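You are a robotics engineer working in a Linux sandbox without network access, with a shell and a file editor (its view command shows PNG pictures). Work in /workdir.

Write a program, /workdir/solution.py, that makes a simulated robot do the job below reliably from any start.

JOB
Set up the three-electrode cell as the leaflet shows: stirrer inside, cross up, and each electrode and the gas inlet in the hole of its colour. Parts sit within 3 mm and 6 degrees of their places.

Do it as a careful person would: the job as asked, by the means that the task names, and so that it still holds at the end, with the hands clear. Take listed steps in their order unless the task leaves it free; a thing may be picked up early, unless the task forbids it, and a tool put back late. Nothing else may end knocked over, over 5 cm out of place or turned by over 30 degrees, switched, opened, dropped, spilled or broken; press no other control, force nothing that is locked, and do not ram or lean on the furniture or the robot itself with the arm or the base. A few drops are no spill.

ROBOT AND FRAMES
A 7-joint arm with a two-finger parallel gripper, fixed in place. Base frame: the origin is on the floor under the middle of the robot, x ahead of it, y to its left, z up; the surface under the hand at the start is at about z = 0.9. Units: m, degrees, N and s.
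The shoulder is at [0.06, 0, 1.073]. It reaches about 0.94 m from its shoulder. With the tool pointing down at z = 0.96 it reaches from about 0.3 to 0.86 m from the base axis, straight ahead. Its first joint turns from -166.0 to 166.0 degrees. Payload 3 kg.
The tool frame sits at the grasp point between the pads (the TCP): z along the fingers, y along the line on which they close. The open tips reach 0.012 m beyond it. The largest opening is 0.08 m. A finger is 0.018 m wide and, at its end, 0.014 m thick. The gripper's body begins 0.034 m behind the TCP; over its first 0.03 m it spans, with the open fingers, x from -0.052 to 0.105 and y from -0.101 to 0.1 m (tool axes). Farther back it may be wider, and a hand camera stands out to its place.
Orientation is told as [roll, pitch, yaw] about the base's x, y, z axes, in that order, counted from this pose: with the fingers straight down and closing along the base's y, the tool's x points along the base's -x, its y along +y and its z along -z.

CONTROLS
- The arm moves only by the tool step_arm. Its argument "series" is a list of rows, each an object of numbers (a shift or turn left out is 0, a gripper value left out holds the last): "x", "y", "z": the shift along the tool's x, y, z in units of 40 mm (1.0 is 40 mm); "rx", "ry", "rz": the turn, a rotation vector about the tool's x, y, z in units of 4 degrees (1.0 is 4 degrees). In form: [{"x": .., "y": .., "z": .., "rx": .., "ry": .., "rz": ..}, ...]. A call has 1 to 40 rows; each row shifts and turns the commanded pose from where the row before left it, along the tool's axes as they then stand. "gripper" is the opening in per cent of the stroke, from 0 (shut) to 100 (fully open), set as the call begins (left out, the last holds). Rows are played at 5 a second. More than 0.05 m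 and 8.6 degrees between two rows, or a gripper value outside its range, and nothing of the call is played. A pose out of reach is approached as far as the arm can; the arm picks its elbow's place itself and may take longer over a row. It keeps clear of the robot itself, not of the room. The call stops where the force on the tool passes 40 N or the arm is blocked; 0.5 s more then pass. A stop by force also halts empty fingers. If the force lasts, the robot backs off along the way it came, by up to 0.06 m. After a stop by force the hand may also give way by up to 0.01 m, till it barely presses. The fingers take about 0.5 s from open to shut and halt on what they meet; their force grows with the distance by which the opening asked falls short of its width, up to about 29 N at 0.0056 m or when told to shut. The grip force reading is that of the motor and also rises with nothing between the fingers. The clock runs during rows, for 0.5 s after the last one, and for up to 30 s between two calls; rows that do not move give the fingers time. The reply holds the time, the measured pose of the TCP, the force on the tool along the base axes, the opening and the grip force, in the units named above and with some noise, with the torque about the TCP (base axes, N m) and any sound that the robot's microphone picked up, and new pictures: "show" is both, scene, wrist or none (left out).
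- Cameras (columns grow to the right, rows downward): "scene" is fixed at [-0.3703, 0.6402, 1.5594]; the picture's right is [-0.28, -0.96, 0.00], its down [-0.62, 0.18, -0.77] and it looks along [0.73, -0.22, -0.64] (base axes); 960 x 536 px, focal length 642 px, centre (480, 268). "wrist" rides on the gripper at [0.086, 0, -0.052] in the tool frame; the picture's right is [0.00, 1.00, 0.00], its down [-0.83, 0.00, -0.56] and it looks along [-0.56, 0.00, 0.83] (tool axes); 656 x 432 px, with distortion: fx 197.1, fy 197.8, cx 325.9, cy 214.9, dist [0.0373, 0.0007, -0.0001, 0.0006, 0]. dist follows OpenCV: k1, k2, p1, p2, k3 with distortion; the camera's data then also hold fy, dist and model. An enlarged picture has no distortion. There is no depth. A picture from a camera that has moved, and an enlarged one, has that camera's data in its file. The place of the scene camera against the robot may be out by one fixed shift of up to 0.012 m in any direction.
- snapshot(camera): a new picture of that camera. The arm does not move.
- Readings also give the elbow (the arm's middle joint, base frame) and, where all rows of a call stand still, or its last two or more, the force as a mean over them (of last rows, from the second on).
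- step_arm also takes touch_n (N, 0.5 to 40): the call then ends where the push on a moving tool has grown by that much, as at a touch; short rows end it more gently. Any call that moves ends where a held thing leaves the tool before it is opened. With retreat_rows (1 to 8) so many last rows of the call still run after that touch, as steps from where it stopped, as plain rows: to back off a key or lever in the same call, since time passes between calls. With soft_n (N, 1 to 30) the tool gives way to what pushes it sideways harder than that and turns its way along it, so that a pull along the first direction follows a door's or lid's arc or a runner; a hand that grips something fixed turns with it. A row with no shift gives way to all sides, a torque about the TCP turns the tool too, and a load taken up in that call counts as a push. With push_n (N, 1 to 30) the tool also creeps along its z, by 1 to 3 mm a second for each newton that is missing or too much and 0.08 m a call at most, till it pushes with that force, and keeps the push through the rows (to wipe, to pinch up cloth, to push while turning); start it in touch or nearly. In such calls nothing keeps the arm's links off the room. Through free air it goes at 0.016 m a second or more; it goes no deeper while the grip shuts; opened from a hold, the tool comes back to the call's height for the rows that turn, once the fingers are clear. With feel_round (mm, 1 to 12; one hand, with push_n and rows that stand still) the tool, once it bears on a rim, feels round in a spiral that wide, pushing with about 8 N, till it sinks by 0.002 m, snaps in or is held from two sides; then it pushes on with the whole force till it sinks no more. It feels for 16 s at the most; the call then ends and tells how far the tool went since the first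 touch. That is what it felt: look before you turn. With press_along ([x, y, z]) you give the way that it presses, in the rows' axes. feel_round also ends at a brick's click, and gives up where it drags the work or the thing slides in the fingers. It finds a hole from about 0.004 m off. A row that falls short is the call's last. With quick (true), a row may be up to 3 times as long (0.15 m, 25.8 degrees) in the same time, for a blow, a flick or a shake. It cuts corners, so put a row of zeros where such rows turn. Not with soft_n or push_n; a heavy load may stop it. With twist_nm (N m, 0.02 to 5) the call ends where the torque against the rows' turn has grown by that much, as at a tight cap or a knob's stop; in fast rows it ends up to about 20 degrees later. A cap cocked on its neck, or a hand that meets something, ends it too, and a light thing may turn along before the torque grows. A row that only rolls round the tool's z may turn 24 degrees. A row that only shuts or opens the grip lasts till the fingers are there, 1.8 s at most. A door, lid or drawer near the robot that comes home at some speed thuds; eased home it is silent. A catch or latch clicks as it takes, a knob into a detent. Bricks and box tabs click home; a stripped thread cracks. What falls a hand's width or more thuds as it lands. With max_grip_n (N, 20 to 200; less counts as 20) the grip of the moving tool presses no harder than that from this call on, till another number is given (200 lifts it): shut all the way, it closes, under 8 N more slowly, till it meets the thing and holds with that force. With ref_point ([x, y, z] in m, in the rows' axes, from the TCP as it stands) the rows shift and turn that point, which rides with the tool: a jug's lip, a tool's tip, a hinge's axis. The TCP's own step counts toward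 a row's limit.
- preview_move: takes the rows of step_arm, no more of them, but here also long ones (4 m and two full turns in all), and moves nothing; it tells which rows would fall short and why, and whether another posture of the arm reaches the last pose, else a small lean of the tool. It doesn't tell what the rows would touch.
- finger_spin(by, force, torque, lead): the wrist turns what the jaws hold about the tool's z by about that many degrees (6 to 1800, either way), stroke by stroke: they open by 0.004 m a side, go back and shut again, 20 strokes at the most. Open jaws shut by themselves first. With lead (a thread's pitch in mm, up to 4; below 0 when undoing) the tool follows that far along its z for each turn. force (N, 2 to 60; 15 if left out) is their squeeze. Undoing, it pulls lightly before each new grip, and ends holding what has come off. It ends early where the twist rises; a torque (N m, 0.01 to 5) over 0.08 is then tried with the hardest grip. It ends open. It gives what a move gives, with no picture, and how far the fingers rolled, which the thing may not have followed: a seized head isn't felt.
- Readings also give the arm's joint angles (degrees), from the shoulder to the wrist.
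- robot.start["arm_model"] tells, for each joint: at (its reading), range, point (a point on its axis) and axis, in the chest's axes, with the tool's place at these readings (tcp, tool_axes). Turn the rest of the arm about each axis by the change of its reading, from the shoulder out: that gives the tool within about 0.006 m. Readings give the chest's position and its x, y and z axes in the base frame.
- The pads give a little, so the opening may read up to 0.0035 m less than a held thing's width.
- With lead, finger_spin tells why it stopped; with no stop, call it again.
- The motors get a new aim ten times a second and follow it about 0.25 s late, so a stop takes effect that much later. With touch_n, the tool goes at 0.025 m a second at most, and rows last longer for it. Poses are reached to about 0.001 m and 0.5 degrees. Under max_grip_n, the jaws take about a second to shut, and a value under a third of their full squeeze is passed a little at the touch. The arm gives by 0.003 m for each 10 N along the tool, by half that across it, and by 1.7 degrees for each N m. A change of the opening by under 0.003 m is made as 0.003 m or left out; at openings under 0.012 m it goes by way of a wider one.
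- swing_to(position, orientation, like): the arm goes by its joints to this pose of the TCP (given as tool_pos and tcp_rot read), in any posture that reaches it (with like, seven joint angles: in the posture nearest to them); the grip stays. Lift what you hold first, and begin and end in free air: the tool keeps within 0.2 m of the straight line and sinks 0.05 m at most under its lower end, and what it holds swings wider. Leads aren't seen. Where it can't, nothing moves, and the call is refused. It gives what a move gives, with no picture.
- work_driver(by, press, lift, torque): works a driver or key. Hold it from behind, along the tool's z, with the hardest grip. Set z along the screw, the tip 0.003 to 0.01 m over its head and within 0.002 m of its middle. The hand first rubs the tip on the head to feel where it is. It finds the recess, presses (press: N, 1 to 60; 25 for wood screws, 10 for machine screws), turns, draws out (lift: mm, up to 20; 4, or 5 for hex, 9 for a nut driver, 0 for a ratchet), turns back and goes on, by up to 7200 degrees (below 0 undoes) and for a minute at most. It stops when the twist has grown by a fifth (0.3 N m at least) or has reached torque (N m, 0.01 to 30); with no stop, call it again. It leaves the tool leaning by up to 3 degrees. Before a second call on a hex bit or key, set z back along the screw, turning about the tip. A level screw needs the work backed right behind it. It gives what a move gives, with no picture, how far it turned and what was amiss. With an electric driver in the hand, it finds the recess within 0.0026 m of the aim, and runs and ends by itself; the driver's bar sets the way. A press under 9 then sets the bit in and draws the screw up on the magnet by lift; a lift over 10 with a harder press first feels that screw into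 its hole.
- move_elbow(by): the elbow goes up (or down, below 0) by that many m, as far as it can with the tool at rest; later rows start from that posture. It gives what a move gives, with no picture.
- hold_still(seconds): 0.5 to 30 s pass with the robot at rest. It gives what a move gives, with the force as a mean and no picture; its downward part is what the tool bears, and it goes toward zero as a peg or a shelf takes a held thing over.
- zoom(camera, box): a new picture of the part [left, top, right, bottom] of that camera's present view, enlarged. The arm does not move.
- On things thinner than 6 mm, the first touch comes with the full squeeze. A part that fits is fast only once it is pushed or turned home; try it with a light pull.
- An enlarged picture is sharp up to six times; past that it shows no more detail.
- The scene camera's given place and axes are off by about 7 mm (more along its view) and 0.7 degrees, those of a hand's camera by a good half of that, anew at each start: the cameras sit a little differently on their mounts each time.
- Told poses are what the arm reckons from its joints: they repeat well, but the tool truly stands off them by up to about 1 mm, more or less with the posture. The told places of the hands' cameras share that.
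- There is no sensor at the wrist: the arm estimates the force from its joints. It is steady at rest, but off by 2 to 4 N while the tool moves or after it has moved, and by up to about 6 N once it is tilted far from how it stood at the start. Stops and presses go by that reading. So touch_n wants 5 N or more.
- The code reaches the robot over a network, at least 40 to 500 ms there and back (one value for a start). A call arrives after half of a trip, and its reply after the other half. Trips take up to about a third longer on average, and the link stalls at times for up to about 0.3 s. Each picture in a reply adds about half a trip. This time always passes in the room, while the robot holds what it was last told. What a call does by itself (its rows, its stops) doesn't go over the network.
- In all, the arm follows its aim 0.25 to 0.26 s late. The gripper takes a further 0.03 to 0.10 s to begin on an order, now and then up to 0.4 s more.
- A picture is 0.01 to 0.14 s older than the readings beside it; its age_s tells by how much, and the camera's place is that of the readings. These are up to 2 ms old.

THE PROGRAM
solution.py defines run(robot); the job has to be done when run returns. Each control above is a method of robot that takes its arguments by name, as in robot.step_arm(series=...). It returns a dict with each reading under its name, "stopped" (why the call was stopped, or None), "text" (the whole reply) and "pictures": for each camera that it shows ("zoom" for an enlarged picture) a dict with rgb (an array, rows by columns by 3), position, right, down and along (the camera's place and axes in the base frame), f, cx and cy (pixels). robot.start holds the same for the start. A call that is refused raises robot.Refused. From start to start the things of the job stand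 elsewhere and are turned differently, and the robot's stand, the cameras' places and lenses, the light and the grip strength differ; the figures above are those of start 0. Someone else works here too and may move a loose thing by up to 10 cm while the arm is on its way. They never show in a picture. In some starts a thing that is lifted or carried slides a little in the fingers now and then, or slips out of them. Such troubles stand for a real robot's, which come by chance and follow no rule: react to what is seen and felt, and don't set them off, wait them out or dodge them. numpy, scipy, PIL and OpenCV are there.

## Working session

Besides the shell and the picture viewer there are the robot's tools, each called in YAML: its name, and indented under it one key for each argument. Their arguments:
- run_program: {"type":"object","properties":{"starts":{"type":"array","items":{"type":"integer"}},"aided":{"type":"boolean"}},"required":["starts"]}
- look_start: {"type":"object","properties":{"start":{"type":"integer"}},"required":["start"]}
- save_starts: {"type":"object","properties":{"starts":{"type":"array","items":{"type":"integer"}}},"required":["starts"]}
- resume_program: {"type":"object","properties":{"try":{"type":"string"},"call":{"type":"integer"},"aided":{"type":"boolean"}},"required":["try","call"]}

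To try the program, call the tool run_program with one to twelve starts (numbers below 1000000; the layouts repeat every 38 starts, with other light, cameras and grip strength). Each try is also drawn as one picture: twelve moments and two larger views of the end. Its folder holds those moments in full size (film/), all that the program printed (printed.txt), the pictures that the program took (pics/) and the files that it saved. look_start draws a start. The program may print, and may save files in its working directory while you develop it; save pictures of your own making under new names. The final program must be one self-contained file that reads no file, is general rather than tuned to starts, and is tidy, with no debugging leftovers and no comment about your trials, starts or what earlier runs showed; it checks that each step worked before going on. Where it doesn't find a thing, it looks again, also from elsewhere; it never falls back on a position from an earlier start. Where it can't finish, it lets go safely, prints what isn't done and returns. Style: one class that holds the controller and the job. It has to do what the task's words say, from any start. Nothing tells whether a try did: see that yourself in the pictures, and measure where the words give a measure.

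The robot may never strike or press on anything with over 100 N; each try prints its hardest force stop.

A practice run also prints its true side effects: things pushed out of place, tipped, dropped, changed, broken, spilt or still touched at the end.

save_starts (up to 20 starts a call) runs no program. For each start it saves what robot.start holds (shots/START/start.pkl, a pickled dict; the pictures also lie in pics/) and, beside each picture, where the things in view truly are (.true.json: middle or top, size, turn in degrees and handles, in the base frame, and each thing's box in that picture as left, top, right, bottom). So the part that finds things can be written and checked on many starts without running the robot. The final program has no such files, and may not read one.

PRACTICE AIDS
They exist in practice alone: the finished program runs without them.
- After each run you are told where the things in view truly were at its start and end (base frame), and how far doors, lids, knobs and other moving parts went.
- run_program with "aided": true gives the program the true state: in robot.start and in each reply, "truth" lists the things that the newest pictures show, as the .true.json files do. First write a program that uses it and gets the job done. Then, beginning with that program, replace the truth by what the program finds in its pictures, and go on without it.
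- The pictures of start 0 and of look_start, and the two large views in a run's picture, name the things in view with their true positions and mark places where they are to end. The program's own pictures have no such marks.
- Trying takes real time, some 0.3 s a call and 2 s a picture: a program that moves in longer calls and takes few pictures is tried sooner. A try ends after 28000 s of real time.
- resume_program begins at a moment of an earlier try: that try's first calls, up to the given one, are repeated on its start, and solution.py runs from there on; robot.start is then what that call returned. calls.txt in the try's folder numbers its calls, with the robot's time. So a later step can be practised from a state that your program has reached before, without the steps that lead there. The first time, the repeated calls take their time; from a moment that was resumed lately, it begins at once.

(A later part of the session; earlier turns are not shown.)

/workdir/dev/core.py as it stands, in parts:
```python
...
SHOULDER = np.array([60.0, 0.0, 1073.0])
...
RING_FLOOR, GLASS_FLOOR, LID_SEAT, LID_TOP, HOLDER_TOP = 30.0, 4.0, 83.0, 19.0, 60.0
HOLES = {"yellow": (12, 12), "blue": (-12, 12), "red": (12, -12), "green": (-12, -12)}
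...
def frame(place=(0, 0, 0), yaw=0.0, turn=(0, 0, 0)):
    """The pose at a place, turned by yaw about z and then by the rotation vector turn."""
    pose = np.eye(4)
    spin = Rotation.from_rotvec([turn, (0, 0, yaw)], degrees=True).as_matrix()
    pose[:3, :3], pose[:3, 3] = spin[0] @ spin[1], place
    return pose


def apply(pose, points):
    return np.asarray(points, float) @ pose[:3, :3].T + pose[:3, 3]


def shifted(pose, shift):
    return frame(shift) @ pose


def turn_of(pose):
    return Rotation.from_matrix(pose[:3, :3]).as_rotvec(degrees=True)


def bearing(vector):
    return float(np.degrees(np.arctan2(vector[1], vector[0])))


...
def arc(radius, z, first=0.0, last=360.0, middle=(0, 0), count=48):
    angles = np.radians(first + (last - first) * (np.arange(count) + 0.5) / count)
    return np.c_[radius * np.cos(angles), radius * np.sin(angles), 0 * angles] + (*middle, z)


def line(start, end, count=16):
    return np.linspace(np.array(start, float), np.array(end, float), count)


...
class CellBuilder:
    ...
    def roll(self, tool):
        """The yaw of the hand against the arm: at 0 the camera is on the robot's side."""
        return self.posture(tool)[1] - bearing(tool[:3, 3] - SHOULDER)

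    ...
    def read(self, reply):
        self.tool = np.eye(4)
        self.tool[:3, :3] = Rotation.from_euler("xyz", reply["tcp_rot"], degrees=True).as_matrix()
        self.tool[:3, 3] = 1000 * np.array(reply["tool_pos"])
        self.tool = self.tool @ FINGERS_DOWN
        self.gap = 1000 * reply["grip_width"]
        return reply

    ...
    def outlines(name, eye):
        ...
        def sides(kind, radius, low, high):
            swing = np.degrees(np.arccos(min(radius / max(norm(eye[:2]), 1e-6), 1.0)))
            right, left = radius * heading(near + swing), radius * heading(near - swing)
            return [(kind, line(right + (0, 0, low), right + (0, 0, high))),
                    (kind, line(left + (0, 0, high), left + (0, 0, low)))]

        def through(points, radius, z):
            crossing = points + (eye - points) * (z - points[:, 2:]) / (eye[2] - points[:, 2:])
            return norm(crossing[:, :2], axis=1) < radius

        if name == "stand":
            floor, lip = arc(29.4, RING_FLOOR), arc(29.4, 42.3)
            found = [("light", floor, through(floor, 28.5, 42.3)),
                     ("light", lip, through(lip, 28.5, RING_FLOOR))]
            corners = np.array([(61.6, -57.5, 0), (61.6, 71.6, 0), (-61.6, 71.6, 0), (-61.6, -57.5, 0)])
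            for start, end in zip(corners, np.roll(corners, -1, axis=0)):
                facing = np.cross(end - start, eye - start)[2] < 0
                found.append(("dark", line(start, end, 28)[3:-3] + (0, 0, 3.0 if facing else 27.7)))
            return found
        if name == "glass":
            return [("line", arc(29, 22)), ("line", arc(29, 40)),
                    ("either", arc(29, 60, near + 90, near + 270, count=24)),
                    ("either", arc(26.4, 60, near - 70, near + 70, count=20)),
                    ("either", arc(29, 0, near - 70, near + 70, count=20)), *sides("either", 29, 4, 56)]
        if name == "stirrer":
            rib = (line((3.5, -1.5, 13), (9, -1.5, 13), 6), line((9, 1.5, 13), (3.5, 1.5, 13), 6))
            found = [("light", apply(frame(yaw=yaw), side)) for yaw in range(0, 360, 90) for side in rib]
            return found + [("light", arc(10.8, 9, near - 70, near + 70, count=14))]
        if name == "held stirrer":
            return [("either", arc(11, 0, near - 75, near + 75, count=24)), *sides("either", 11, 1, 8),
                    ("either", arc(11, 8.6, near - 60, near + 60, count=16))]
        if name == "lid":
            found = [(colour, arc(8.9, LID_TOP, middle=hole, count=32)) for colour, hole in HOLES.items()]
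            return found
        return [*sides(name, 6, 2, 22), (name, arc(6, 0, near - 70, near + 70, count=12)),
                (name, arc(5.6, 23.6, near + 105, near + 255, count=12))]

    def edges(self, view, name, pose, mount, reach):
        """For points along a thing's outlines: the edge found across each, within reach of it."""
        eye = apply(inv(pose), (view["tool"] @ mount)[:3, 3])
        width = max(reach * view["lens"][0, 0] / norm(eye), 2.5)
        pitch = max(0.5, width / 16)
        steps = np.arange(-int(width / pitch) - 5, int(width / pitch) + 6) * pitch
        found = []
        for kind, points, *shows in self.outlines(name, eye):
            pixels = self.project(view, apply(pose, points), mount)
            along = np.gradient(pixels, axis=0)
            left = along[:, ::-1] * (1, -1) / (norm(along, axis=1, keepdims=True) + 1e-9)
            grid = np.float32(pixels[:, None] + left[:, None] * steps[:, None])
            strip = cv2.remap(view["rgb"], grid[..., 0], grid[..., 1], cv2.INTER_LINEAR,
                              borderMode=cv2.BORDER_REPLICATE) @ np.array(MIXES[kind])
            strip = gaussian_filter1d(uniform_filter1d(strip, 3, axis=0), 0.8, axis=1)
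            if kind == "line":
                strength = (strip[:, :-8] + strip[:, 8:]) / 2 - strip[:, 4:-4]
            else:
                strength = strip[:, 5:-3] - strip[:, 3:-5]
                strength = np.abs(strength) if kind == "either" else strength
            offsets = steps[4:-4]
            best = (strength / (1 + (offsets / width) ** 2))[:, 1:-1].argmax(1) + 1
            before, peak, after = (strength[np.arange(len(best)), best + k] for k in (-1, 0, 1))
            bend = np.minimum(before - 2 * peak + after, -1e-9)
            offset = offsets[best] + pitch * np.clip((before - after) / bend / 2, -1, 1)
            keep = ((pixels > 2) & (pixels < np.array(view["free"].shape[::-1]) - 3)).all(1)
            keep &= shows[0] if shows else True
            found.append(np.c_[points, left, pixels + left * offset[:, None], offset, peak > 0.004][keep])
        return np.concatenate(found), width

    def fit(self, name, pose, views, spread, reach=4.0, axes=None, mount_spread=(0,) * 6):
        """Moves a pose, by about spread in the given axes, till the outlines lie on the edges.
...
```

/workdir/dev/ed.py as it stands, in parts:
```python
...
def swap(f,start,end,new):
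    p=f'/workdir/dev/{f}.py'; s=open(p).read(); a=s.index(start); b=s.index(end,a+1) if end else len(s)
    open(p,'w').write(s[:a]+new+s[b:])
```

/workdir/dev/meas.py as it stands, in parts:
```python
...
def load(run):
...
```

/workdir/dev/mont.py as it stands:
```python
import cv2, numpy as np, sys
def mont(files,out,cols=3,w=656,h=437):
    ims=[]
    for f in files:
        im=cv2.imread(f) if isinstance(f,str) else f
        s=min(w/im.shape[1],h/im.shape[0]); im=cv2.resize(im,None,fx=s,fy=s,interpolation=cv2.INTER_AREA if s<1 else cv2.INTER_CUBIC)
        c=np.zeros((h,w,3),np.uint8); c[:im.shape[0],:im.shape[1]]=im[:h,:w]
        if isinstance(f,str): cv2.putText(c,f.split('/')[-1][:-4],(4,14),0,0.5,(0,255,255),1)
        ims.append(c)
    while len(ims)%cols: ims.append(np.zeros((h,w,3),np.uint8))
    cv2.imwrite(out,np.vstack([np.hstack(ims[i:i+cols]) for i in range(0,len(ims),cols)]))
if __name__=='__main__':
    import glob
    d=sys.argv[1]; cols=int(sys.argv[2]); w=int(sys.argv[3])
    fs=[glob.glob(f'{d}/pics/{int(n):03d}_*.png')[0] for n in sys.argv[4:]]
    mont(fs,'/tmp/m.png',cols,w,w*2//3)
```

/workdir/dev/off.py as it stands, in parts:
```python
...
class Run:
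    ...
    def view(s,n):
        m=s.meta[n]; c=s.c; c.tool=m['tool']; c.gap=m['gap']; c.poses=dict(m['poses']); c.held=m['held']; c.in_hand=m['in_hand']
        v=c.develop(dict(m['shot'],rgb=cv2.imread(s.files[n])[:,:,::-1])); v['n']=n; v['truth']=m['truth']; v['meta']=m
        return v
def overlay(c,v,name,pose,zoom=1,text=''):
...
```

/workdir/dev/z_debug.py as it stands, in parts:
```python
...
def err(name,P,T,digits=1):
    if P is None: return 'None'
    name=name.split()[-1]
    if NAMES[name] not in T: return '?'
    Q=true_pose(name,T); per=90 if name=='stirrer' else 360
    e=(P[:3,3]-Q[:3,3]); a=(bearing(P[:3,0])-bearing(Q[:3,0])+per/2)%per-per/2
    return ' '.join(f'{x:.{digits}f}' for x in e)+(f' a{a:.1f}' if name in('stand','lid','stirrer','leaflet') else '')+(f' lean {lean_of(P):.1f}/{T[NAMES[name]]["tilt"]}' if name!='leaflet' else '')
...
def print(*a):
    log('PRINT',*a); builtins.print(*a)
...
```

```bash
cd /workdir/dev; cat e_job.py; cat z_debug.py; cat off.py ov.py lg.sh ed.py
```

```text
    # ------------------------------------------------------------------ looking

    def aimed(self, eye, yaw, pitch):
        """The tool's pose that puts the camera at eye."""
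        tool = frame(eye, yaw) @ frame(turn=(0, pitch, 0)) @ FINGERS_DOWN
        return tool @ frame(-self.mount[:3, 3])

    def go_to_see(self, point, distance, slant=30.0, rolls=(0, 45, -45, 90, -85, 135, 180)):
        """Takes the camera to where it sees a point from about this distance and slant."""
        azimuth = bearing(point - SHOULDER)
        for further, flatter in ((0, 0), (40, 0), (40, 12), (100, 12), (130, 25), (200, 25)):
            for roll in rolls:
                yaw, angle = azimuth + roll, np.radians(slant + flatter)
                ray = heading(yaw) * np.sin(angle) - (0, 0, np.cos(angle))
                eye = point - ray * (distance + further)
                tool = self.aimed(eye, yaw, min(0.0, 36 - slant - flatter))
                if (self.in_reach(tool) and self.room(tool, self.gap) > 15
                        and self.distances(line(eye, point - 45 * ray, 30), ("glass",)).min() > 5):
                    return self.travel(tool)
        raise RuntimeError("no place to look from")

    def overlook(self, azimuth, radius, pitch):
        """Takes the camera high over the bench."""
        eye = (SHOULDER + radius * heading(azimuth)) * (1, 1, 0) + (0, 0, self.bench + 430)
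        self.travel(self.aimed(eye, azimuth, pitch))

    def find_stand(self):
        """Finds the leaflet and the stand, starting where the scene camera looks."""
        scene = self.robot.start["pictures"]["scene"]
        eye, ray = 1000 * np.array(scene["position"]), np.array(scene["along"])
        azimuth = bearing(eye + ray * (self.bench - eye[2]) / ray[2] - SHOULDER)
        self.poses.pop("stand", None)
        for aside in (0, 25, -25, 55, -55, 10):
            self.overlook(azimuth + aside, 400, -10)
            view, middle = self.picture(), SHOULDER + 650 * heading(azimuth + aside)
            leaflet = self.spot_leaflet(view, middle)
            if leaflet is not None:
                self.poses["leaflet"] = leaflet
            stand = self.spot("stand", [view], self.bench, middle, 400)
            if stand is not None and "leaflet" in self.poses:
                self.poses["stand"] = stand
                return
        raise RuntimeError("the stand and the leaflet were not found")

    def calibrate(self):
        """Works out how the camera really sits on the hand, from views of the stand all round."""
        stand, views = self.poses["stand"], []
        azimuth = bearing(stand[:3, 3] - SHOULDER)
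        for roll, pitch, aside, height in ((-60, 15, 0, 210), (0, 0, 90, 200), (0, 0, -90, 200),
                                           (0, -20, 0, 170), (90, 0, 0, 170), (180, 12, 0, 180)):
            tool = frame(stand[:3, 3] + (0, 0, 30), azimuth + roll) @ frame(turn=(0, pitch, 0))
            tool = tool @ frame((0, aside, height - 30)) @ FINGERS_DOWN
            if self.in_reach(tool) and self.room(tool, self.gap) > 15:
                self.travel(tool)
                views.append(self.picture_of(stand, 85, 0, 40))
        mount, self.mount = self.mount, self.mount.copy()
        stand, share, mount = self.fit("stand", stand, views, (8, 8, 0.5, 0, 0, 3), 12,
                                       mount_spread=(4, 4, 5, 0.4, 0.4, 0.4))
        if len(views) < 4 or share < 0.6:
            raise RuntimeError("the views of the stand do not agree")
        self.poses["stand"], self.mount, self.bench = stand, mount, stand[2, 3]

    def survey(self, names):
        """Looks over the bench, from more places if need be, till the named parts are found."""
        azimuth = bearing(self.poses["stand"][:3, 3] - SHOULDER)
        missing = list(names)
        for name in names:
            self.poses.pop(name, None)
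        for aside, radius, pitch in ((0, 480, 3), (24, 500, 3), (-24, 500, 3), (8, 400, 15)):
            self.overlook(azimuth + aside, radius, pitch)
            views = [self.picture(corner, np.add(corner, 0.4))
                     for corner in itertools.product((0.14, 0.46), (0, 0.28))]
            middle = SHOULDER + 640 * heading(azimuth + aside)
            self.overview += views
            for name in list(missing):
                pose = self.spot(name, views, self.bench + HOLDER_TOP * (name in HOLES), middle, 440)
                if pose is not None:
                    self.poses[name] = pose
                    missing.remove(name)
            self.place_holder()
            if not missing:
                return

    def place_holder(self):
        """The holder stands under the row of electrodes that are still in it."""
        slots = {"blue": -60, "green": -20, "yellow": 20, "red": 60}
        known = [(slot, self.poses[name][:3, 3]) for name, slot in slots.items()
                 if name in self.poses and name not in self.done]
        if len(known) > 1:
            (first, start), (_, end) = known[0], known[-1]
            self.poses["holder"] = frame((*start[:2], self.bench), bearing(end - start)) @ frame((-first, 0, 0))

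    def close_view(self, name, pose, margin):
        wide, _, radius, _, _, high = SOLIDS[name][0]
        return self.picture_of(pose, 1.3 * wide + radius + margin, 0, high)

    def recheck(self, name, spread, margin=6.0):
        """Measures anew a thing that is in view from here."""
        view = self.close_view(name, self.poses[name], margin)
        pose, share, _ = self.fit(name, self.poses[name], [view], spread, 3)
        if share < 0.4:
            raise RuntimeError(f"the {TITLES.get(name, name)} is not where it was")
        self.poses[name] = pose

    # ------------------------------------------------------------------ choosing grips

    def place_of(self, name):
        """Where a part belongs."""
        if name in HOLES:
            return self.poses["lid"] @ frame((*HOLES[name], LID_TOP))
        height = {"glass": 0, "stirrer": GLASS_FLOOR, "lid": LID_SEAT - RING_FLOOR}[name]
        return self.poses["stand"] @ frame((0, 0, RING_FLOOR + height))

    def best_placing(self, name, in_hand, place, yaws):
        """Of the yaws that a part may be put down at, the one with most room: (merit, yaw) or None."""
        options = []
        for yaw in yaws:
            tool = place @ frame(yaw=yaw) @ inv(in_hand)
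            above = shifted(tool, (0, 0, GRIPS[name][4] + 22))
            if self.in_reach(tool) and self.in_reach(above):
                room = self.room(tool, GRIPS[name][3], (name, "glass" if name == "stirrer" else "lid"))
                if room > 1.0:
                    options.append((min(room, 15) - abs(self.roll(tool) - 20) / 400, yaw))
        return max(options, default=None)

    def best_seating(self, name, in_hand):
        place = shifted(self.place_of(name), (0, 0, STIRRER_FALL * (name == "stirrer")))
        return self.best_placing(name, in_hand, place, range(0, 360, {"stirrer": 90, "lid": 360}.get(name, 5)))

    def choose_grip(self, name):
        """The tool's pose in the part's frame, and whether the part can go to its place in this grip."""
        pose, fallback = self.poses[name], None
        for slant in (0, 10, 20, 30, 45):
            tips, _, opening, _, entry = GRIPS[name]
            yaws = range(0, 360, 10)
            if name == "stirrer":
                tips, opening, yaws = (1.5, 40, yaws) if slant else (tips, opening, range(45, 360, 90))
            if name == "lid":
                yaws = [yaw for yaw in yaws if 45 < yaw % 180 < 135]
            options, seatings = [], {}
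            for pitch, yaw in itertools.product({slant, -slant}, yaws):
                middle = tips + 9 * heading(slant).sum()
                grip = frame((0, 0, middle), yaw) @ frame(turn=(0, pitch, 0)) @ frame((0, 0, 3)) @ FINGERS_DOWN
                tool = pose @ grip
                way = [tool @ frame((0, 0, -back)) for back in (0, 25, HOVER)]
                lifted = shifted(tool, (0, 0, entry + 10 if name in HOLES else 15))
                if not all(self.in_reach(stop) for stop in (*way, lifted)):
                    continue
                room = min(self.room(stop, opening, (name,)) for stop in way)
                if room < 2.5:
                    continue
                key = (pitch, yaw * (name == "lid"))
                if key not in seatings:
                    seatings[key] = None if name == "stirrer" and slant else self.best_seating(name, inv(grip))
                merit = min(room, 20) - abs(self.roll(tool) - 10) / 60
                options.append((seatings[key] is not None, merit + (seatings[key] or (0,))[0], grip))
            if options:
                direct, _, grip = max(options, key=lambda option: option[:2])
                if direct:
                    return grip, opening, True
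                fallback = fallback or (grip, opening, False)
        if fallback is None:
            raise RuntimeError(f"there is no room to grip the {TITLES.get(name, name)}")
        return fallback

    # ------------------------------------------------------------------ the steps

    def measure_and_hover(self, name):
        """Measures a part from two places; ends above it. Returns the grip and whether it is direct."""
        grip, opening, _ = self.choose_grip(name)
        hover = self.poses[name] @ grip @ frame((0, 0, -HOVER))
        asides = [hover @ frame((0, side, -back)) for back in (20, 60) for side in (75, -75)]
        self.travel(max(filter(self.in_reach, asides), key=lambda tool: min(self.room(tool, 80), 25)))
        self.set_gap(80)
        views, sightings = [], []
        for margin in (25, 8):
            pose = self.poses[name]
            views.append(self.close_view(name, pose, margin))
            sighting = self.spot(name, views[-1:], pose[2, 3], pose[:3, 3], margin + 10)
            if sighting is None:
                self.poses.pop(name)
                raise RuntimeError(f"the {TITLES.get(name, name)} is not where it was")
            sightings.append(apply(sighting, (0, 0, SOLIDS[name][0][5] / 2)))
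            self.poses[name] = sighting
            if len(views) == 1:
                grip, opening, direct = self.choose_grip(name)
                self.travel(sighting @ grip @ frame((0, 0, -HOVER)))
                first = sighting
        rays = [(point - self.eye(view)) / norm(point - self.eye(view)) for point, view in zip(sightings, views)]
        lengths = np.linalg.lstsq(np.c_[rays[0], -rays[1]], sightings[1] - sightings[0], rcond=None)[0]
        pose = shifted(self.poses[name], rays[1] * np.clip(lengths[1], -10, 10))
        if name == "stirrer":
            pose = pose @ frame(yaw=90 * round(turn_of(inv(pose) @ first)[2] / 90))
        tilt = {"lid": 8, "glass": 0.5, "stirrer": 0.5}.get(name, 1.5)
        spread = (3, 3, 3, tilt, tilt, 5 * (name in ("lid", "stirrer")))
        pose, share, _ = self.fit(name, pose, views, spread, 2)
        if share < 0.8 * LEAST_SHARE.get(name, LEAST_SHARE["cap"]):
            raise RuntimeError(f"two views of the {TITLES.get(name, name)} do not agree")
        self.poses[name] = pose
        self.set_gap(opening)
        return grip, direct

    def pick(self, name):
        """Grips a part and lifts it; returns whether it can go to its place in this grip."""
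        grip, direct = self.measure_and_hover(name)
        goal = self.poses[name] @ grip
        self.glide([goal @ frame((0, 0, 15 - HOVER))], 10)
        if self.feel(goal, np.outer((-30, -10, 0), goal[:3, 2])) > 2.5:
            raise RuntimeError(f"the fingers met something before they were round the {TITLES.get(name, name)}")
        self.set_gap(0)
        width = 21.4 if name == "stirrer" and lean_of(grip) < 175 else GRIPS[name][1]
        if abs(self.gap - width) > 2.0:
            raise RuntimeError(f"the fingers did not close on the {TITLES.get(name, name)} as they should")
        self.held, self.held_width = name, self.gap
        self.in_hand = inv(self.tool) @ self.poses.pop(name)
        self.in_hand[1, 3] = 0.0
        if name in HOLES:
            self.glide([shifted(self.tool, (0, 0, GRIPS[name][4] + 10))], 8)
        else:
            self.withdraw(30)
        return direct

    def measure_in_hand(self):
        name = self.held
        pose = self.tool @ self.in_hand
        view = self.close_view(name, pose, 8)
        spread = (2, 0.3, 2, 0.4, 2, 3 * (name == "lid"))
        pose, share, _ = self.fit("held stirrer" if name == "stirrer" else name, pose, [view], spread, 4, self.tool)
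        if share < 0.25:
            raise RuntimeError(f"the {TITLES.get(name, name)} has shifted in the fingers")
        self.in_hand = inv(self.tool) @ pose

    def let_go(self):
        name, self.held = self.held, None
        self.poses[name] = self.tool @ self.in_hand
        self.set_gap(self.gap + GRIPS[name][3] - GRIPS[name][1])

    def seat(self):
        """Takes the held part to its place and lets it go there."""
        name = self.held
        base = "lid" if name in HOLES else "stand"
        seating = self.best_seating(name, self.in_hand)
        if seating is None:
            raise RuntimeError(f"there is no room to put the {TITLES.get(name, name)} in")

        def tool_at(height):
            height += STIRRER_FALL * (name == "stirrer")
            return self.place_of(name) @ frame((0, 0, height), seating[1]) @ inv(self.in_hand)

        entry = GRIPS[name][4]
        self.travel(tool_at({"glass": 95, "stirrer": 65, "lid": 48}.get(name, entry + 22)))
        for _ in range(3):
            self.recheck(base, (1.5, 1.5, 0.3, 0.2, 0.2, 1) if base == "lid" else (1.5, 1.5, 0, 0, 0, 1))
            self.measure_in_hand()
            self.glide([tool_at(entry + 16)], 10)
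            heights = (entry + 8, entry + 2, 0 if name == "stirrer" else -2.5)
            lead = apply(self.in_hand, (0, 0, -46 * (name in HOLES)))
            self.feel(tool_at(0), np.outer(heights, (0, 0, 1)), lead, 4)
            if self.tool[2, 3] - tool_at(0)[2, 3] < 2.0:
                self.let_go()
                self.poses[name] = self.place_of(name) @ frame(yaw=seating[1])
                self.withdraw(60 if name != "glass" else 50)
                return
            self.glide([shifted(self.tool, (0, 0, tool_at(entry + 22)[2, 3] - self.tool[2, 3]))], 8)
        raise RuntimeError(f"the {TITLES.get(name, name)} does not go in")

    def free_place(self, name):
        """A bare spot of the bench within easy reach, between things that stand on it."""
        leaflet = apply(self.poses["leaflet"], [(-200, 0, 0), (200, 0, 0)])
        feet = [pose[:3, 3] for pose in self.poses.values()] + [*leaflet, self.tool[:3, 3]]
        hull = cv2.convexHull(np.float32(feet)[:, :2].copy())
        spots = np.array([(*(SHOULDER + radius * heading(azimuth))[:2], self.bench + 10)
                          for radius in range(460, 741, 20) for azimuth in range(-160, 160, 2)])
        spots = spots[[cv2.pointPolygonTest(hull, tuple(spot[:2]), True) > -10 for spot in spots]]
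        bare = np.ones(len(spots), bool)
        for view in self.overview:
            rgb, seen = self.top_view(view, self.bench, (0, 0), 1000, 4.0)
            dark = cv2.dilate(np.uint8(seen & (rgb.mean(2) < 0.68)), np.ones((17, 17), np.uint8))
            bare &= dark[tuple(np.int32((spots[:, 1::-1] + 1000) / 4).T)] == 0
        merit = np.minimum(self.distances(spots), 80) - norm(spots - self.tool[:3, 3], axis=1) / 15 + 50 * bare
        return frame(spots[merit.argmax()] - (0, 0, 10))

    def put_down(self):
        """Sets the held part down on the bench, where it can be gripped anew."""
        name = self.held
        place = self.free_place(name)
        placing = self.best_placing(name, self.in_hand, place, range(0, 360, 10))
        if placing is None:
            raise RuntimeError(f"there is no room to put the {TITLES.get(name, name)} down")
        place = place @ frame(yaw=placing[1])
        self.travel(shifted(place, (0, 0, 30)) @ inv(self.in_hand))
        self.measure_in_hand()
        self.glide([shifted(place, (0, 0, 10)) @ inv(self.in_hand)], 8)
        self.feel(place @ inv(self.in_hand), [(0, 0, -2)], pace=2)
        self.let_go()
        self.glide([self.tool @ frame((0, 0, -HOVER))], 12)

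    def confirm(self, name):
        """Looks whether a part sits in its place."""
        place = self.poses[name]
        self.go_to_see(apply(place, (0, 0, SOLIDS[name][0][5])), 170, 6 if name == "stirrer" else 30)
        view = self.close_view(name, place, 16)
        pose = self.spot(name, [view], place[2, 3], place[:3, 3], 20)
        if pose is None or norm((pose - place)[:3, 3]) > 2.5 or lean_of(pose) > 4:
            raise RuntimeError(f"the {TITLES.get(name, name)} does not sit in its place")
        if name == "lid":
            self.poses[name] = self.fit(name, place, [view], (1, 1, 0.5, 0.3, 0.3, 1), 2)[0]

    def install(self, name):
        if name not in self.poses:
            self.survey([name])
        if name not in self.poses:
            raise RuntimeError(f"the {TITLES.get(name, name)} was not found")
        if not self.pick(name):
            self.put_down()
            return
        self.seat()
        self.confirm(name)
        self.done.append(name)

    def run(self):
        self.glide([shifted(self.tool, (0, 0, max(1255 - self.tool[2, 3], 0)))], 40)
        for attempt in range(3):
            try:
                self.find_stand()
                self.calibrate()
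                break
            except RuntimeError as trouble:
                print(trouble)
        self.survey(STEPS)
        for attempt in range(12):
            left = [name for name in STEPS if name not in self.done]
            if not left:
                break
            try:
                self.install(left[0])
            except RuntimeError as trouble:
                print(trouble)
                if self.held or "sit" in str(trouble) or "slipped" in str(trouble):
                    break
                self.set_gap(max(self.gap + 10, 30) if self.gap < 70 else 80)
                self.withdraw(60)
        print("done:", self.done)


def run(robot):
    CellBuilder(robot).run()


# ---- development only
import pickle, time, traceback, builtins
NAMES={'stand':'cell stand','glass':'glass cell','stirrer':'stirrer disc','lid':'cell lid','yellow':'gas inlet','blue':'reference electrode','red':'counter electrode','green':'working electrode','leaflet':'electrode cell leaflet','holder':'electrode holder'}
def true_pose(name,truth):
    t=truth[NAMES[name]]; c=np.array(t['centre'])*1000; z=t['foot_top_z'][0]*1000
    off={'stand':-7,'lid':-14.5,'leaflet':-96.5}.get(name,0)
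    return frame((c[0],c[1],z+(46 if name in HOLES else 0)),t['yaw'])@frame((0,off,0))
def err(name,P,T,digits=1):
    if P is None: return 'None'
    name=name.split()[-1]
    if NAMES[name] not in T: return '?'
    Q=true_pose(name,T); per=90 if name=='stirrer' else 360
    e=(P[:3,3]-Q[:3,3]); a=(bearing(P[:3,0])-bearing(Q[:3,0])+per/2)%per-per/2
    return ' '.join(f'{x:.{digits}f}' for x in e)+(f' a{a:.1f}' if name in('stand','lid','stirrer','leaflet') else '')+(f' lean {lean_of(P):.1f}/{T[NAMES[name]]["tilt"]}' if name!='leaflet' else '')
LOG=[]
def log(*a):
    LOG.append(' '.join(str(x) for x in a))
def print(*a):
    log('PRINT',*a); builtins.print(*a)
class Spy:
    def __init__(s,r): s.r=r; s.start=r.start; s.Refused=r.Refused; s.n=0; s.truth={t['name']:t for t in r.start.get('truth',[])}; s.t=0; s.last=r.start
    def __getattr__(s,k):
        f=getattr(s.r,k)
        def g(**kw):
            s.n+=1; r=f(**kw); s.last=r; s.t=r.get('t',s.t)
            for t in r.get('truth',[]): s.truth[t['name']]=t
            if k=='step_arm':
                extra=[l for l in r['text'].split('\n') if l and not l.startswith(('t:','tool_pos','tcp_rot','force','ft_','grip_w','finger_f','joint','elbow','chest'))]
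                log(f'  #{s.n} t{r["t"]:.0f} rows {len(kw["series"])}',{a:b for a,b in kw.items() if a!='series'} or '',np.round(np.array(r['tool_pos'])*1000,1),r['tcp_rot'],'F',r['force'],'w',r['grip_width'],r['finger_force'],' | '.join(extra)[:260])
            return r
        return g
class Debug(CellBuilder):
    views=[]; depth=0; fits=[]
    def develop(s,shot):
        v=super().develop(shot); v['n']=s.robot.n
        s.views.append(dict(n=s.robot.n,shot={k:x for k,x in shot.items() if k!='rgb'},tool=s.tool.copy(),gap=s.gap,truth=dict(s.robot.truth),mount=s.mount.copy(),held=s.held,in_hand=s.in_hand,poses=dict(s.poses),white=s.white,bench=s.bench))
        return v
    def glide(s,corners,pace,**o):
        r=super().glide(corners,pace,**o); e=inv(s.tool)@corners[-1]; LOG[-1]+=f' err {e[:3,3].round(1)} {turn_of(e).round(1)}'; return r
    def fit(s,name,pose,views,*a,**k):
        r=super().fit(name,pose,views,*a,**k)
        if not s.depth:
            log('fit',name,[v['n'] for v in views],f'share {r[1]:.2f} moved',(r[0]-pose)[:3,3].round(1),'ERR',err(name,r[0],s.robot.truth))
            s.fits.append((name,[v['n'] for v in views],r[0],r[2],r[1]))
        return r
    def spot(s,name,views,*a,**k):
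        s.depth+=1; r=super().spot(name,views,*a,**k); s.depth-=1
        log('spot',name,[v['n'] for v in views],'ERR',err(name,r,s.robot.truth))
        if r is not None and len(views)==1: s.fits.append((name,[views[0]['n']],r,s.mount,0))
        return r
    def spot_leaflet(s,*a):
        r=super().spot_leaflet(*a); log('leaflet',err('leaflet',r,s.robot.truth)); return r
    def calibrate(s):
        m=s.mount.copy(); super().calibrate(); d=inv(m)@s.mount; log('mount',d[:3,3].round(1),turn_of(d).round(2),'bench',round(s.bench,2))
    def choose_grip(s,name,*a):
        r=super().choose_grip(name,*a); t=s.poses[name]@r[0]; log('grip',name,'r',round(norm(t[:2,3]-SHOULDER[:2])),'roll',round(s.roll(t)),'slant',round(180-lean_of(r[0])),r[1:],'room',round(s.room(t,r[1],(name,)),1)); return r
    def measure_in_hand(s,*a,**k):
        b=s.in_hand.copy(); r=super().measure_in_hand(*a,**k); log('in hand',s.held,s.in_hand[:3,3].round(1),'change',(s.in_hand-b)[:3,3].round(1),turn_of(s.in_hand@inv(b)).round(1)); return r
    def install(s,name):
        log('=====',name); return super().install(name)
def run(robot):
    spy=Spy(robot); c=Debug(spy); t=time.process_time()
    try: c.run()
    except Exception: print(traceback.format_exc()[-700:])
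    print('cpu',round(time.process_time()-t),'t',round(spy.t),'calls',spy.n)
    open('log.txt','w').write('\n'.join(LOG)+'\n'); pickle.dump((c.views,c.fits),open('views.pkl','wb'))
import sys,types,time,os; sys.path.insert(0,'/workdir/dev')
import numpy as np, cv2, pickle, glob, json
os.system('cd /workdir/dev; cat a_head.py b_init.py d_move.py c_see.py e_job.py > core.py')
exec(compile(open('/workdir/dev/core.py').read(),'/workdir/dev/core.py','exec'))
_d=open('/workdir/dev/z_debug.py').read(); exec(_d[:_d.index('LOG=[]')])
from mont import mont
_rb=types.SimpleNamespace(start=pickle.load(open('/workdir/shots/0/start.pkl','rb')))
class Run:
    def __init__(s,run):
        s.dir=f'/workdir/runs/{run}'; s.meta,s.fits=pickle.load(open(s.dir+'/views.pkl','rb')); s.meta={m['n']:m for m in s.meta}
        s.c=CellBuilder(_rb); last=list(s.meta.values())[-1]; s.c.mount=last['mount']; s.c.white=last['white']; s.c.bench=last['bench']; s.cache={}
        s.files=dict(zip(s.meta,sorted(glob.glob(s.dir+'/pics/*_zoom.png'),key=lambda f:int(f.split('/')[-1].split('_')[0]))[-len(s.meta):]))
        s.told=list(s.meta.values())[0]['mount']
    def view(s,n):
        m=s.meta[n]; c=s.c; c.tool=m['tool']; c.gap=m['gap']; c.poses=dict(m['poses']); c.held=m['held']; c.in_hand=m['in_hand']
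        v=c.develop(dict(m['shot'],rgb=cv2.imread(s.files[n])[:,:,::-1])); v['n']=n; v['truth']=m['truth']; v['meta']=m
        return v
def overlay(c,v,name,pose,zoom=1,text=''):
    im=np.clip(v['rgb']*190,0,255).astype(np.uint8)[:,:,::-1].copy()
    im=cv2.resize(im,None,fx=zoom,fy=zoom,interpolation=cv2.INTER_CUBIC)
    if pose is not None:
        m,w=c.edges(v,name,pose,c.mount,1.6); uv=c.project(v,apply(pose,m[:,:3]))
        for u,a in zip(uv,m):
            ok=abs(a[7])<max(0.8,w/5) and a[8]
            cv2.circle(im,tuple((((u+.5)*zoom-.5)*16).astype(int).tolist()),20,(0,255,0) if ok else (255,0,255),-1,cv2.LINE_AA,4)
    cv2.putText(im,f"{v.get('n','')} {text}",(4,20),0,0.7,(0,0,255),2)
    return im
# ov.py RUN cols n n n...   overlays of the last fit of each picture
exec(open('/workdir/dev/off.py').read())
r=Run(sys.argv[1]); ims=[]
for a in sys.argv[3:]:
    if '_' in a: r=Run(a); continue
    n=int(a); v=r.view(n); f=[f for f in r.fits if n in f[1]]
    ims.append(overlay(r.c,v,f[-1][0],f[-1][2],text=f'{f[-1][0]} {f[-1][4]:.2f}') if f else overlay(r.c,v,'',None))
cols=int(sys.argv[2]); w=min(656,1600//cols); mont(ims,'/tmp/m.png',cols,w,w*2//3)
#!/bin/bash
# key lines of a run's log
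grep -v '^  #' /workdir/runs/$1/log.txt | grep -E "${2:-.}" | cut -c1-${3:-150}
def rep(f,*pairs):
    p=f'/workdir/dev/{f}.py'; s=open(p).read()
    for a,b in zip(pairs[::2],pairs[1::2]):
        assert s.count(a)==1,(s.count(a),a)
        s=s.replace(a,b)
    open(p,'w').write(s)
def swap(f,start,end,new):
    p=f'/workdir/dev/{f}.py'; s=open(p).read(); a=s.index(start); b=s.index(end,a+1) if end else len(s)
    open(p,'w').write(s[:a]+new+s[b:])
```

View /workdir/start0/pics/000_scene.png

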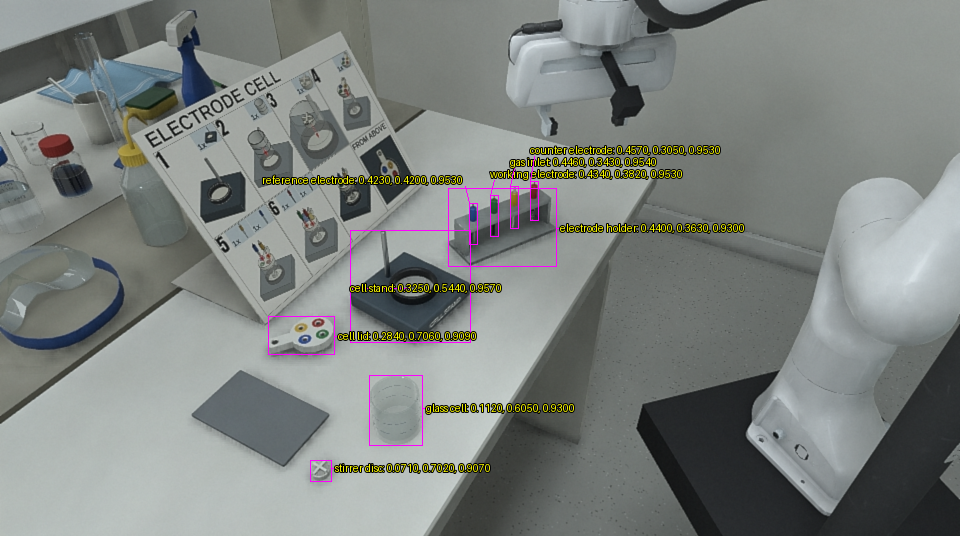

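```bash
cd /workdir; ls runs | tail -20; dev/lg.sh 012_start1 | tail -30; python3 - <<'E'
import json
d=json.load(open('/workdir/shots/0/pics/000_scene.true.json')) if __import__('os').path.exists('/workdir/shots/0/pics/000_scene.true.json') else None
print(json.dumps(d)[:3500])
E
ls shots/0 shots/0/pics
```

```text
009_start1
010_start1
010_start12
010_start13
010_start15
010_start2
010_start3
010_start4
010_start5
010_start6
010_start7
010_start8
010_start9
011_start0
012_start0
012_start1
012_start3
012_start4
012_start5
012_start7
spot glass [39] ERR -0.2 -0.4 0.8 lean 0.0/0
fit glass [37, 39] share 0.48 moved [ 0.3  0.7 -0.4] ERR 0.1 -0.1 1.1 lean 0.6/0
fit stand [48] share 0.95 moved [-0.   0.2  0. ] ERR -0.2 0.6 0.8 a-0.1 lean 0.0/0
fit glass [49] share 0.62 moved [-0.7 -0.3 -0.5] ERR 0.2 0.3 -0.1 lean 0.1/1
in hand glass [-0.6  0.1 50.3] change [-0.8  0.1  0.5] [-0.3 -0.1  0. ]
spot glass [57] ERR -0.2 0.2 0.8 lean 0.0/0
===== stirrer
PRINT there is no room to grip the stirrer
===== stirrer
PRINT there is no room to grip the stirrer
===== stirrer
PRINT there is no room to grip the stirrer
===== stirrer
PRINT there is no room to grip the stirrer
===== stirrer
PRINT there is no room to grip the stirrer
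===== stirrer
PRINT there is no room to grip the stirrer
===== stirrer
PRINT there is no room to grip the stirrer
===== stirrer
PRINT there is no room to grip the stirrer
===== stirrer
PRINT there is no room to grip the stirrer
===== stirrer
PRINT there is no room to grip the stirrer
===== stirrer
PRINT there is no room to grip the stirrer
PRINT done: ['glass']
PRINT cpu 18 t 143 calls 79
{"time_s": 0.0, "things": [{"name": "cell stand", "centre": [0.325, 0.544, 0.957], "size": [0.124, 0.13, 0.114], "yaw": -52.0, "tilt": 0, "foot_top_z": [0.9, 1.014], "box": [350, 230, 470, 342]}, {"name": "glass cell", "centre": [0.112, 0.605, 0.93], "size": [0.058, 0.058, 0.06], "yaw": 64.0, "tilt": 0, "foot_top_z": [0.9, 0.96], "box": [369, 375, 422, 445]}, {"name": "stirrer disc", "centre": [0.071, 0.702, 0.907], "size": [0.022, 0.022, 0.013], "yaw": 132.0, "tilt": 0, "foot_top_z": [0.9, 0.913], "box": [310, 460, 331, 481]}, {"name": "cell lid", "centre": [0.284, 0.706, 0.909], "size": [0.059, 0.088, 0.019], "yaw": 8.0, "tilt": 0, "foot_top_z": [0.9, 0.919], "box": [268, 316, 334, 354]}, {"name": "reference electrode", "centre": [0.423, 0.42, 0.953], "size": [0.012, 0.012, 0.078], "yaw": -73.0, "tilt": 0, "foot_top_z": [0.914, 0.992], "box": [469, 203, 477, 244]}, {"name": "working electrode", "centre": [0.434, 0.382, 0.953], "size": [0.012, 0.012, 0.078], "yaw": -73.0, "tilt": 0, "foot_top_z": [0.914, 0.992], "box": [490, 195, 498, 236]}, {"name": "gas inlet", "centre": [0.446, 0.343, 0.954], "size": [0.012, 0.012, 0.08], "yaw": -73.0, "tilt": 0, "foot_top_z": [0.914, 0.994], "box": [510, 186, 518, 228]}, {"name": "counter electrode", "centre": [0.457, 0.305, 0.953], "size": [0.012, 0.012, 0.078], "yaw": -73.0, "tilt": 0, "foot_top_z": [0.914, 0.992], "box": [530, 181, 538, 220]}, {"name":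 "electrode holder", "centre": [0.44, 0.363, 0.93], "size": [0.176, 0.068, 0.06], "yaw": -73.0, "tilt": 0, "foot_top_z": [0.9, 0.96], "box": [448, 188, 556, 266]}]}
shots/0:
pics
start.pkl

shots/0/pics:
000_scene.json
000_scene.png
000_scene.true.json
000_wrist.json
000_wrist.png
000_wrist.true.json
```

```bash
cd /workdir/dev; cat > /tmp/e.py <<'E'
import sys; sys.path.insert(0,'/workdir/dev')
from ed import *
swap('c_see','        if name == "stand":\n            floor, lip','    def edges(','''        if name == "stand":
            floor, lip = arc(29.3, RING_FLOOR), arc(29.2, 41.7)
            found = [("light", floor, through(floor, 28.4, 41.7)),
                     ("light", lip, through(lip, 28.5, RING_FLOOR))]
            corners = np.array([(61.5, -57.5, 28), (61.5, 71.4, 28), (-61.5, 71.4, 28), (-61.5, -57.5, 28)])
            return found + [("dark", line(start, end, 28)[3:-3])
                            for start, end in zip(corners, np.roll(corners, -1, axis=0))
                            if np.cross(end - start, eye - start)[2] > 0]
        if name == "glass":
            return [("line", arc(29.1, 22.6)), ("line", arc(29.1, 40.8)),
                    ("either", arc(28.9, 59, near + 90, near + 270, count=24)),
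                    ("either", arc(26.4, 59, near - 70, near + 70, count=20)),
                    ("either", arc(28.9, 1.6, near - 70, near + 70, count=20)), *sides("either", 28.7, 4, 56)]
        if name == "stirrer":
            rib = (line((3.5, -1.5, 13), (9, -1.5, 13), 6), line((9, 1.5, 13), (3.5, 1.5, 13), 6))
            found = [("light", apply(frame(yaw=yaw), side)) for yaw in range(0, 360, 90) for side in rib]
            return found + [("light", arc(11, 8.3, near - 70, near + 70, count=14))]
        if name == "held stirrer":
            return [("either", arc(11, 0, near - 75, near + 75, count=24)), *sides("either", 11, 1, 8),
                    ("either", arc(11, 8.3, near - 60, near + 60, count=16))]
        if name == "lid":
            return [(colour, arc(8.85, LID_TOP, middle=hole, count=32)) for colour, hole in HOLES.items()]
        return [*sides(name, 6, 2, 22), (name, arc(6, 0.5, near - 70, near + 70, count=12)),
                (name, arc(6, 23, near + 105, near + 255, count=12))]

''')
E
python3 /tmp/e.py; cat > /tmp/t.py <<'E'
exec(open('/workdir/dev/off.py').read())
for run in ['011_start0','012_start0','012_start1','012_start3','012_start4','012_start5','012_start7']:
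    r=Run(run); c=r.c
    f=[f for f in r.fits if f[0]=='stand' and len(f[1])>3][0]
    vs=[r.view(n) for n in f[1]]; c.mount=r.told.copy(); T=vs[-1]['truth']
    p,sh,m=c.fit('stand',vs[0]['meta']['poses']['stand'],vs,(8,8,0.5,0,0,3),12,mount_spread=(4,4,5,.4,.4,.4))
    d=inv(r.told)@m; print(run,round(sh,2),err('stand',p,T),d[:3,3].round(1),turn_of(d).round(2),(inv(r.told)@f[3])[:3,3].round(1))
r=Run('012_start1'); v=r.view(57); c=r.c
for k,p in c.poses.items(): print(k,p[:3,3].round(0),round(bearing(p[:3,0])),round(norm(p[:2,3]-SHOULDER[:2])),err(k,p,v['truth']) if k!='holder' else '')
E
python3 /tmp/t.py
```

```text
011_start0 0.62 0.1 -0.4 0.4 a0.0 lean 0.0/0 [ 1.6 -0.6  5.8] [-0.12 -0.13 -0.04] [1.8 0.  5.7]
012_start0 0.74 0.0 -0.4 0.2 a0.2 lean 0.0/0 [ 0.9 -0.8  6. ] [-0.15  0.03 -0.08] [ 1.1 -0.5  6.1]
012_start1 0.47 -0.4 0.5 0.5 a-0.1 lean 0.0/0 [-1.2  0.8  8.6] [-0.23 -0.04 -0.29] [-1.5  0.5  9.3]
012_start3 0.83 -0.0 0.3 -0.7 a0.4 lean 0.0/0 [-1.9 -6.2 -7.2] [-0.17  0.    0.25] [-2.5 -5.7 -7. ]
012_start4 0.86 -0.7 0.1 -0.1 a0.1 lean 0.0/0 [4.3 0.4 3.5] [0.2  0.41 0.09] [4.4 0.7 3.6]
012_start5 0.87 0.4 -0.4 0.9 a0.4 lean 0.0/0 [-1.1 -1.   1.4] [-0.41 -0.11 -0.14] [-1.2 -0.9  1.6]
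012_start7 0.87 0.8 0.2 1.0 a-0.3 lean 0.0/0 [-5.2  1.4 -6.9] [ 0.02 -0.17  0.12] [-5.1  1.8 -6.8]
leaflet [585. 555. 900.] -36 764 -3.2 1.4 0.0 a0.2
stand [418. 510. 901.] -38 623 -0.2 0.6 0.8 a-0.1 lean 0.0/0
stirrer [451. 824. 901.] 21 912 0.9 -1.0 0.8 a-0.9 lean 0.0/0
lid [257. 589. 898.] -116 621 0.2 0.8 -1.9 a-0.0 lean 0.6/0
yellow [565. 377. 961.] 0 630 1.1 -0.3 0.8 lean 0.0/0
blue [498. 421. 961.] 0 607 0.7 -0.1 0.8 lean 0.0/0
red [599. 355. 961.] 0 645 0.5 -1.3 0.8 lean 0.0/0
green [531. 399. 961.] 0 617 0.1 -0.2 0.8 lean 0.0/0
holder [548. 388. 901.] -33 623 
glass [418. 510. 931.] 107 623 -0.5 0.1 0.8 lean 0.0/0
```

View /workdir/shots/1/pics/000_scene.png

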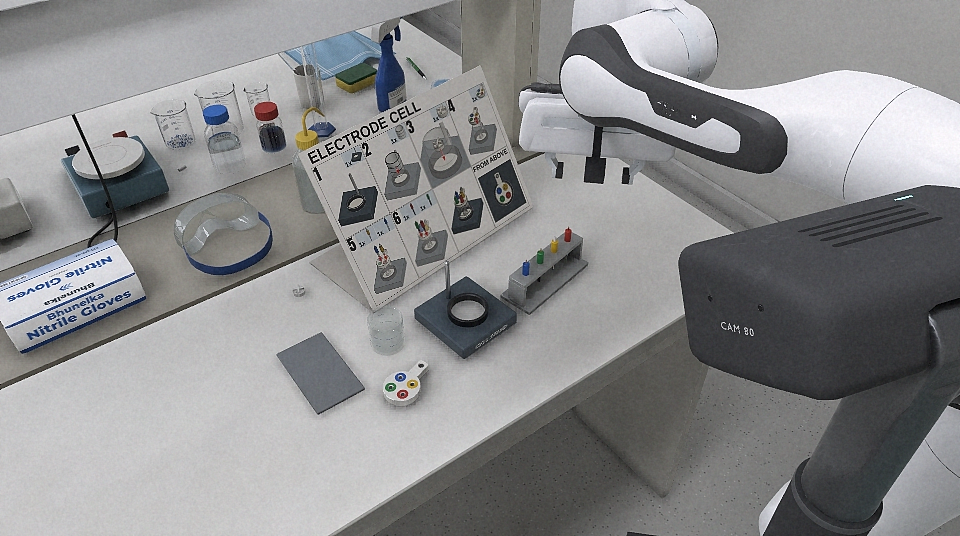

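```bash
cd /workdir/dev; cat > /tmp/t.py <<'E'
exec(open('/workdir/dev/off.py').read())
import re
ims=[]
for run in ['011_start0','012_start0','012_start1','012_start3','012_start5','012_start7']:
    r=Run(run); c=r.c
    for n,m in r.meta.items():
        if m['held'] is None:
            prev=[k for k in r.meta if k<n]
            if prev and r.meta[prev[-1]]['held']:
                name=r.meta[prev[-1]]['held']; v=r.view(n); place=m['poses'][name]
                spread=(2,2,0,0,0,10*(name in('lid','stirrer')))
                p,sh,_=c.fit(name,place,[v],spread,3)
                bad=[c.fit(name,shifted(place,d),[v],(1,1,0,0,0,0),2)[1] for d in [(8,0,0),(0,8,0),(-8,0,0),(0,-8,0)]]
                print(run,n,name,round(sh,2),(p-place)[:3,3].round(1),err(name,p,v['truth']),np.round(bad,2))
                if run in('012_start5','012_start0','012_start3'): ims.append(overlay(c,v,name,p,text=f'{sh:.2f}'))
mont(ims[:9],'/tmp/m.png',3,520,346)
E
python3 /tmp/t.py
```

```text
011_start0 57 glass 0.43 [-0.  -0.2  0. ] -0.4 -0.1 0.6 lean 0.0/0 [0.26 0.2  0.26 0.2 ]
011_start0 94 stirrer 1.0 [-0.7 -1.2  0. ] -0.7 -0.4 0.6 a-0.3 lean 0.0/0 [0.26 0.23 0.29 0.29]
011_start0 121 lid 1.0 [0.3 0.2 0. ] -1.1 -0.5 0.6 a-0.6 lean 0.0/0 [0.   0.27 0.   0.2 ]
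012_start0 43 glass 0.37 [0.  0.2 0. ] -0.5 -0.5 0.0 lean 0.0/0 [0.24 0.22 0.23 0.15]
012_start0 66 stirrer 0.98 [-1.  -1.5  0. ] -0.7 -0.5 0.0 a-0.4 lean 0.0/0 [0.21 0.18 0.26 0.19]
012_start0 96 lid 1.0 [0.3 0.3 0. ] 0.1 -0.7 0.0 a0.3 lean 0.0/0 [0.19 0.27 0.   0.27]
012_start0 119 yellow 0.91 [ 0.  -0.2  0. ] -0.5 -0.1 -0.1 lean 0.0/0 [0.18 0.11 0.27 0.25]
012_start1 57 glass 0.4 [0.2 0.  0. ] -0.3 0.1 0.8 lean 0.0/0 [0.21 0.29 0.14 0.18]
012_start3 71 glass 0.45 [ 0.3 -0.6  0. ] -0.1 0.1 -0.2 lean 0.0/0 [0.17 0.19 0.16 0.29]
012_start3 94 stirrer 1.0 [ 0.3 -0.8  0. ] 0.1 -0.2 -0.2 a-0.2 lean 0.0/0 [0.16 0.13 0.16 0.15]
012_start3 117 lid 1.0 [-0.   0.4  0. ] -0.1 0.7 -0.2 a0.6 lean 0.0/0 [0.1  0.12 0.   0.03]
012_start3 140 yellow 0.77 [-1.2 -0.6  0. ] -0.4 0.1 -0.1 lean 0.2/0 [0.16 0.07 0.38 0.14]
012_start5 71 glass 0.36 [-0.9  1.5  0. ] -1.3 0.0 0.0 lean 0.0/0 [0.3  0.28 0.32 0.28]
012_start7 43 glass 0.43 [ 0.3 -0.4  0. ] 0.1 -0.4 0.9 lean 0.0/0 [0.24 0.27 0.26 0.2 ]
012_start7 66 stirrer 1.0 [ 0.3 -0.6  0. ] 0.2 0.2 0.9 a-0.1 lean 0.0/0 [0.21 0.24 0.18 0.44]
012_start7 96 lid 1.0 [-0.   0.4  0. ] 0.5 0.0 0.9 a-0.4 lean 0.0/0 [0.16 0.29 0.03 0.1 ]
012_start7 119 yellow 0.86 [-0.8 -1.3  0. ] 0.3 -0.7 1.3 lean 0.0/0 [0.27 0.12 0.16 0.23]
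```

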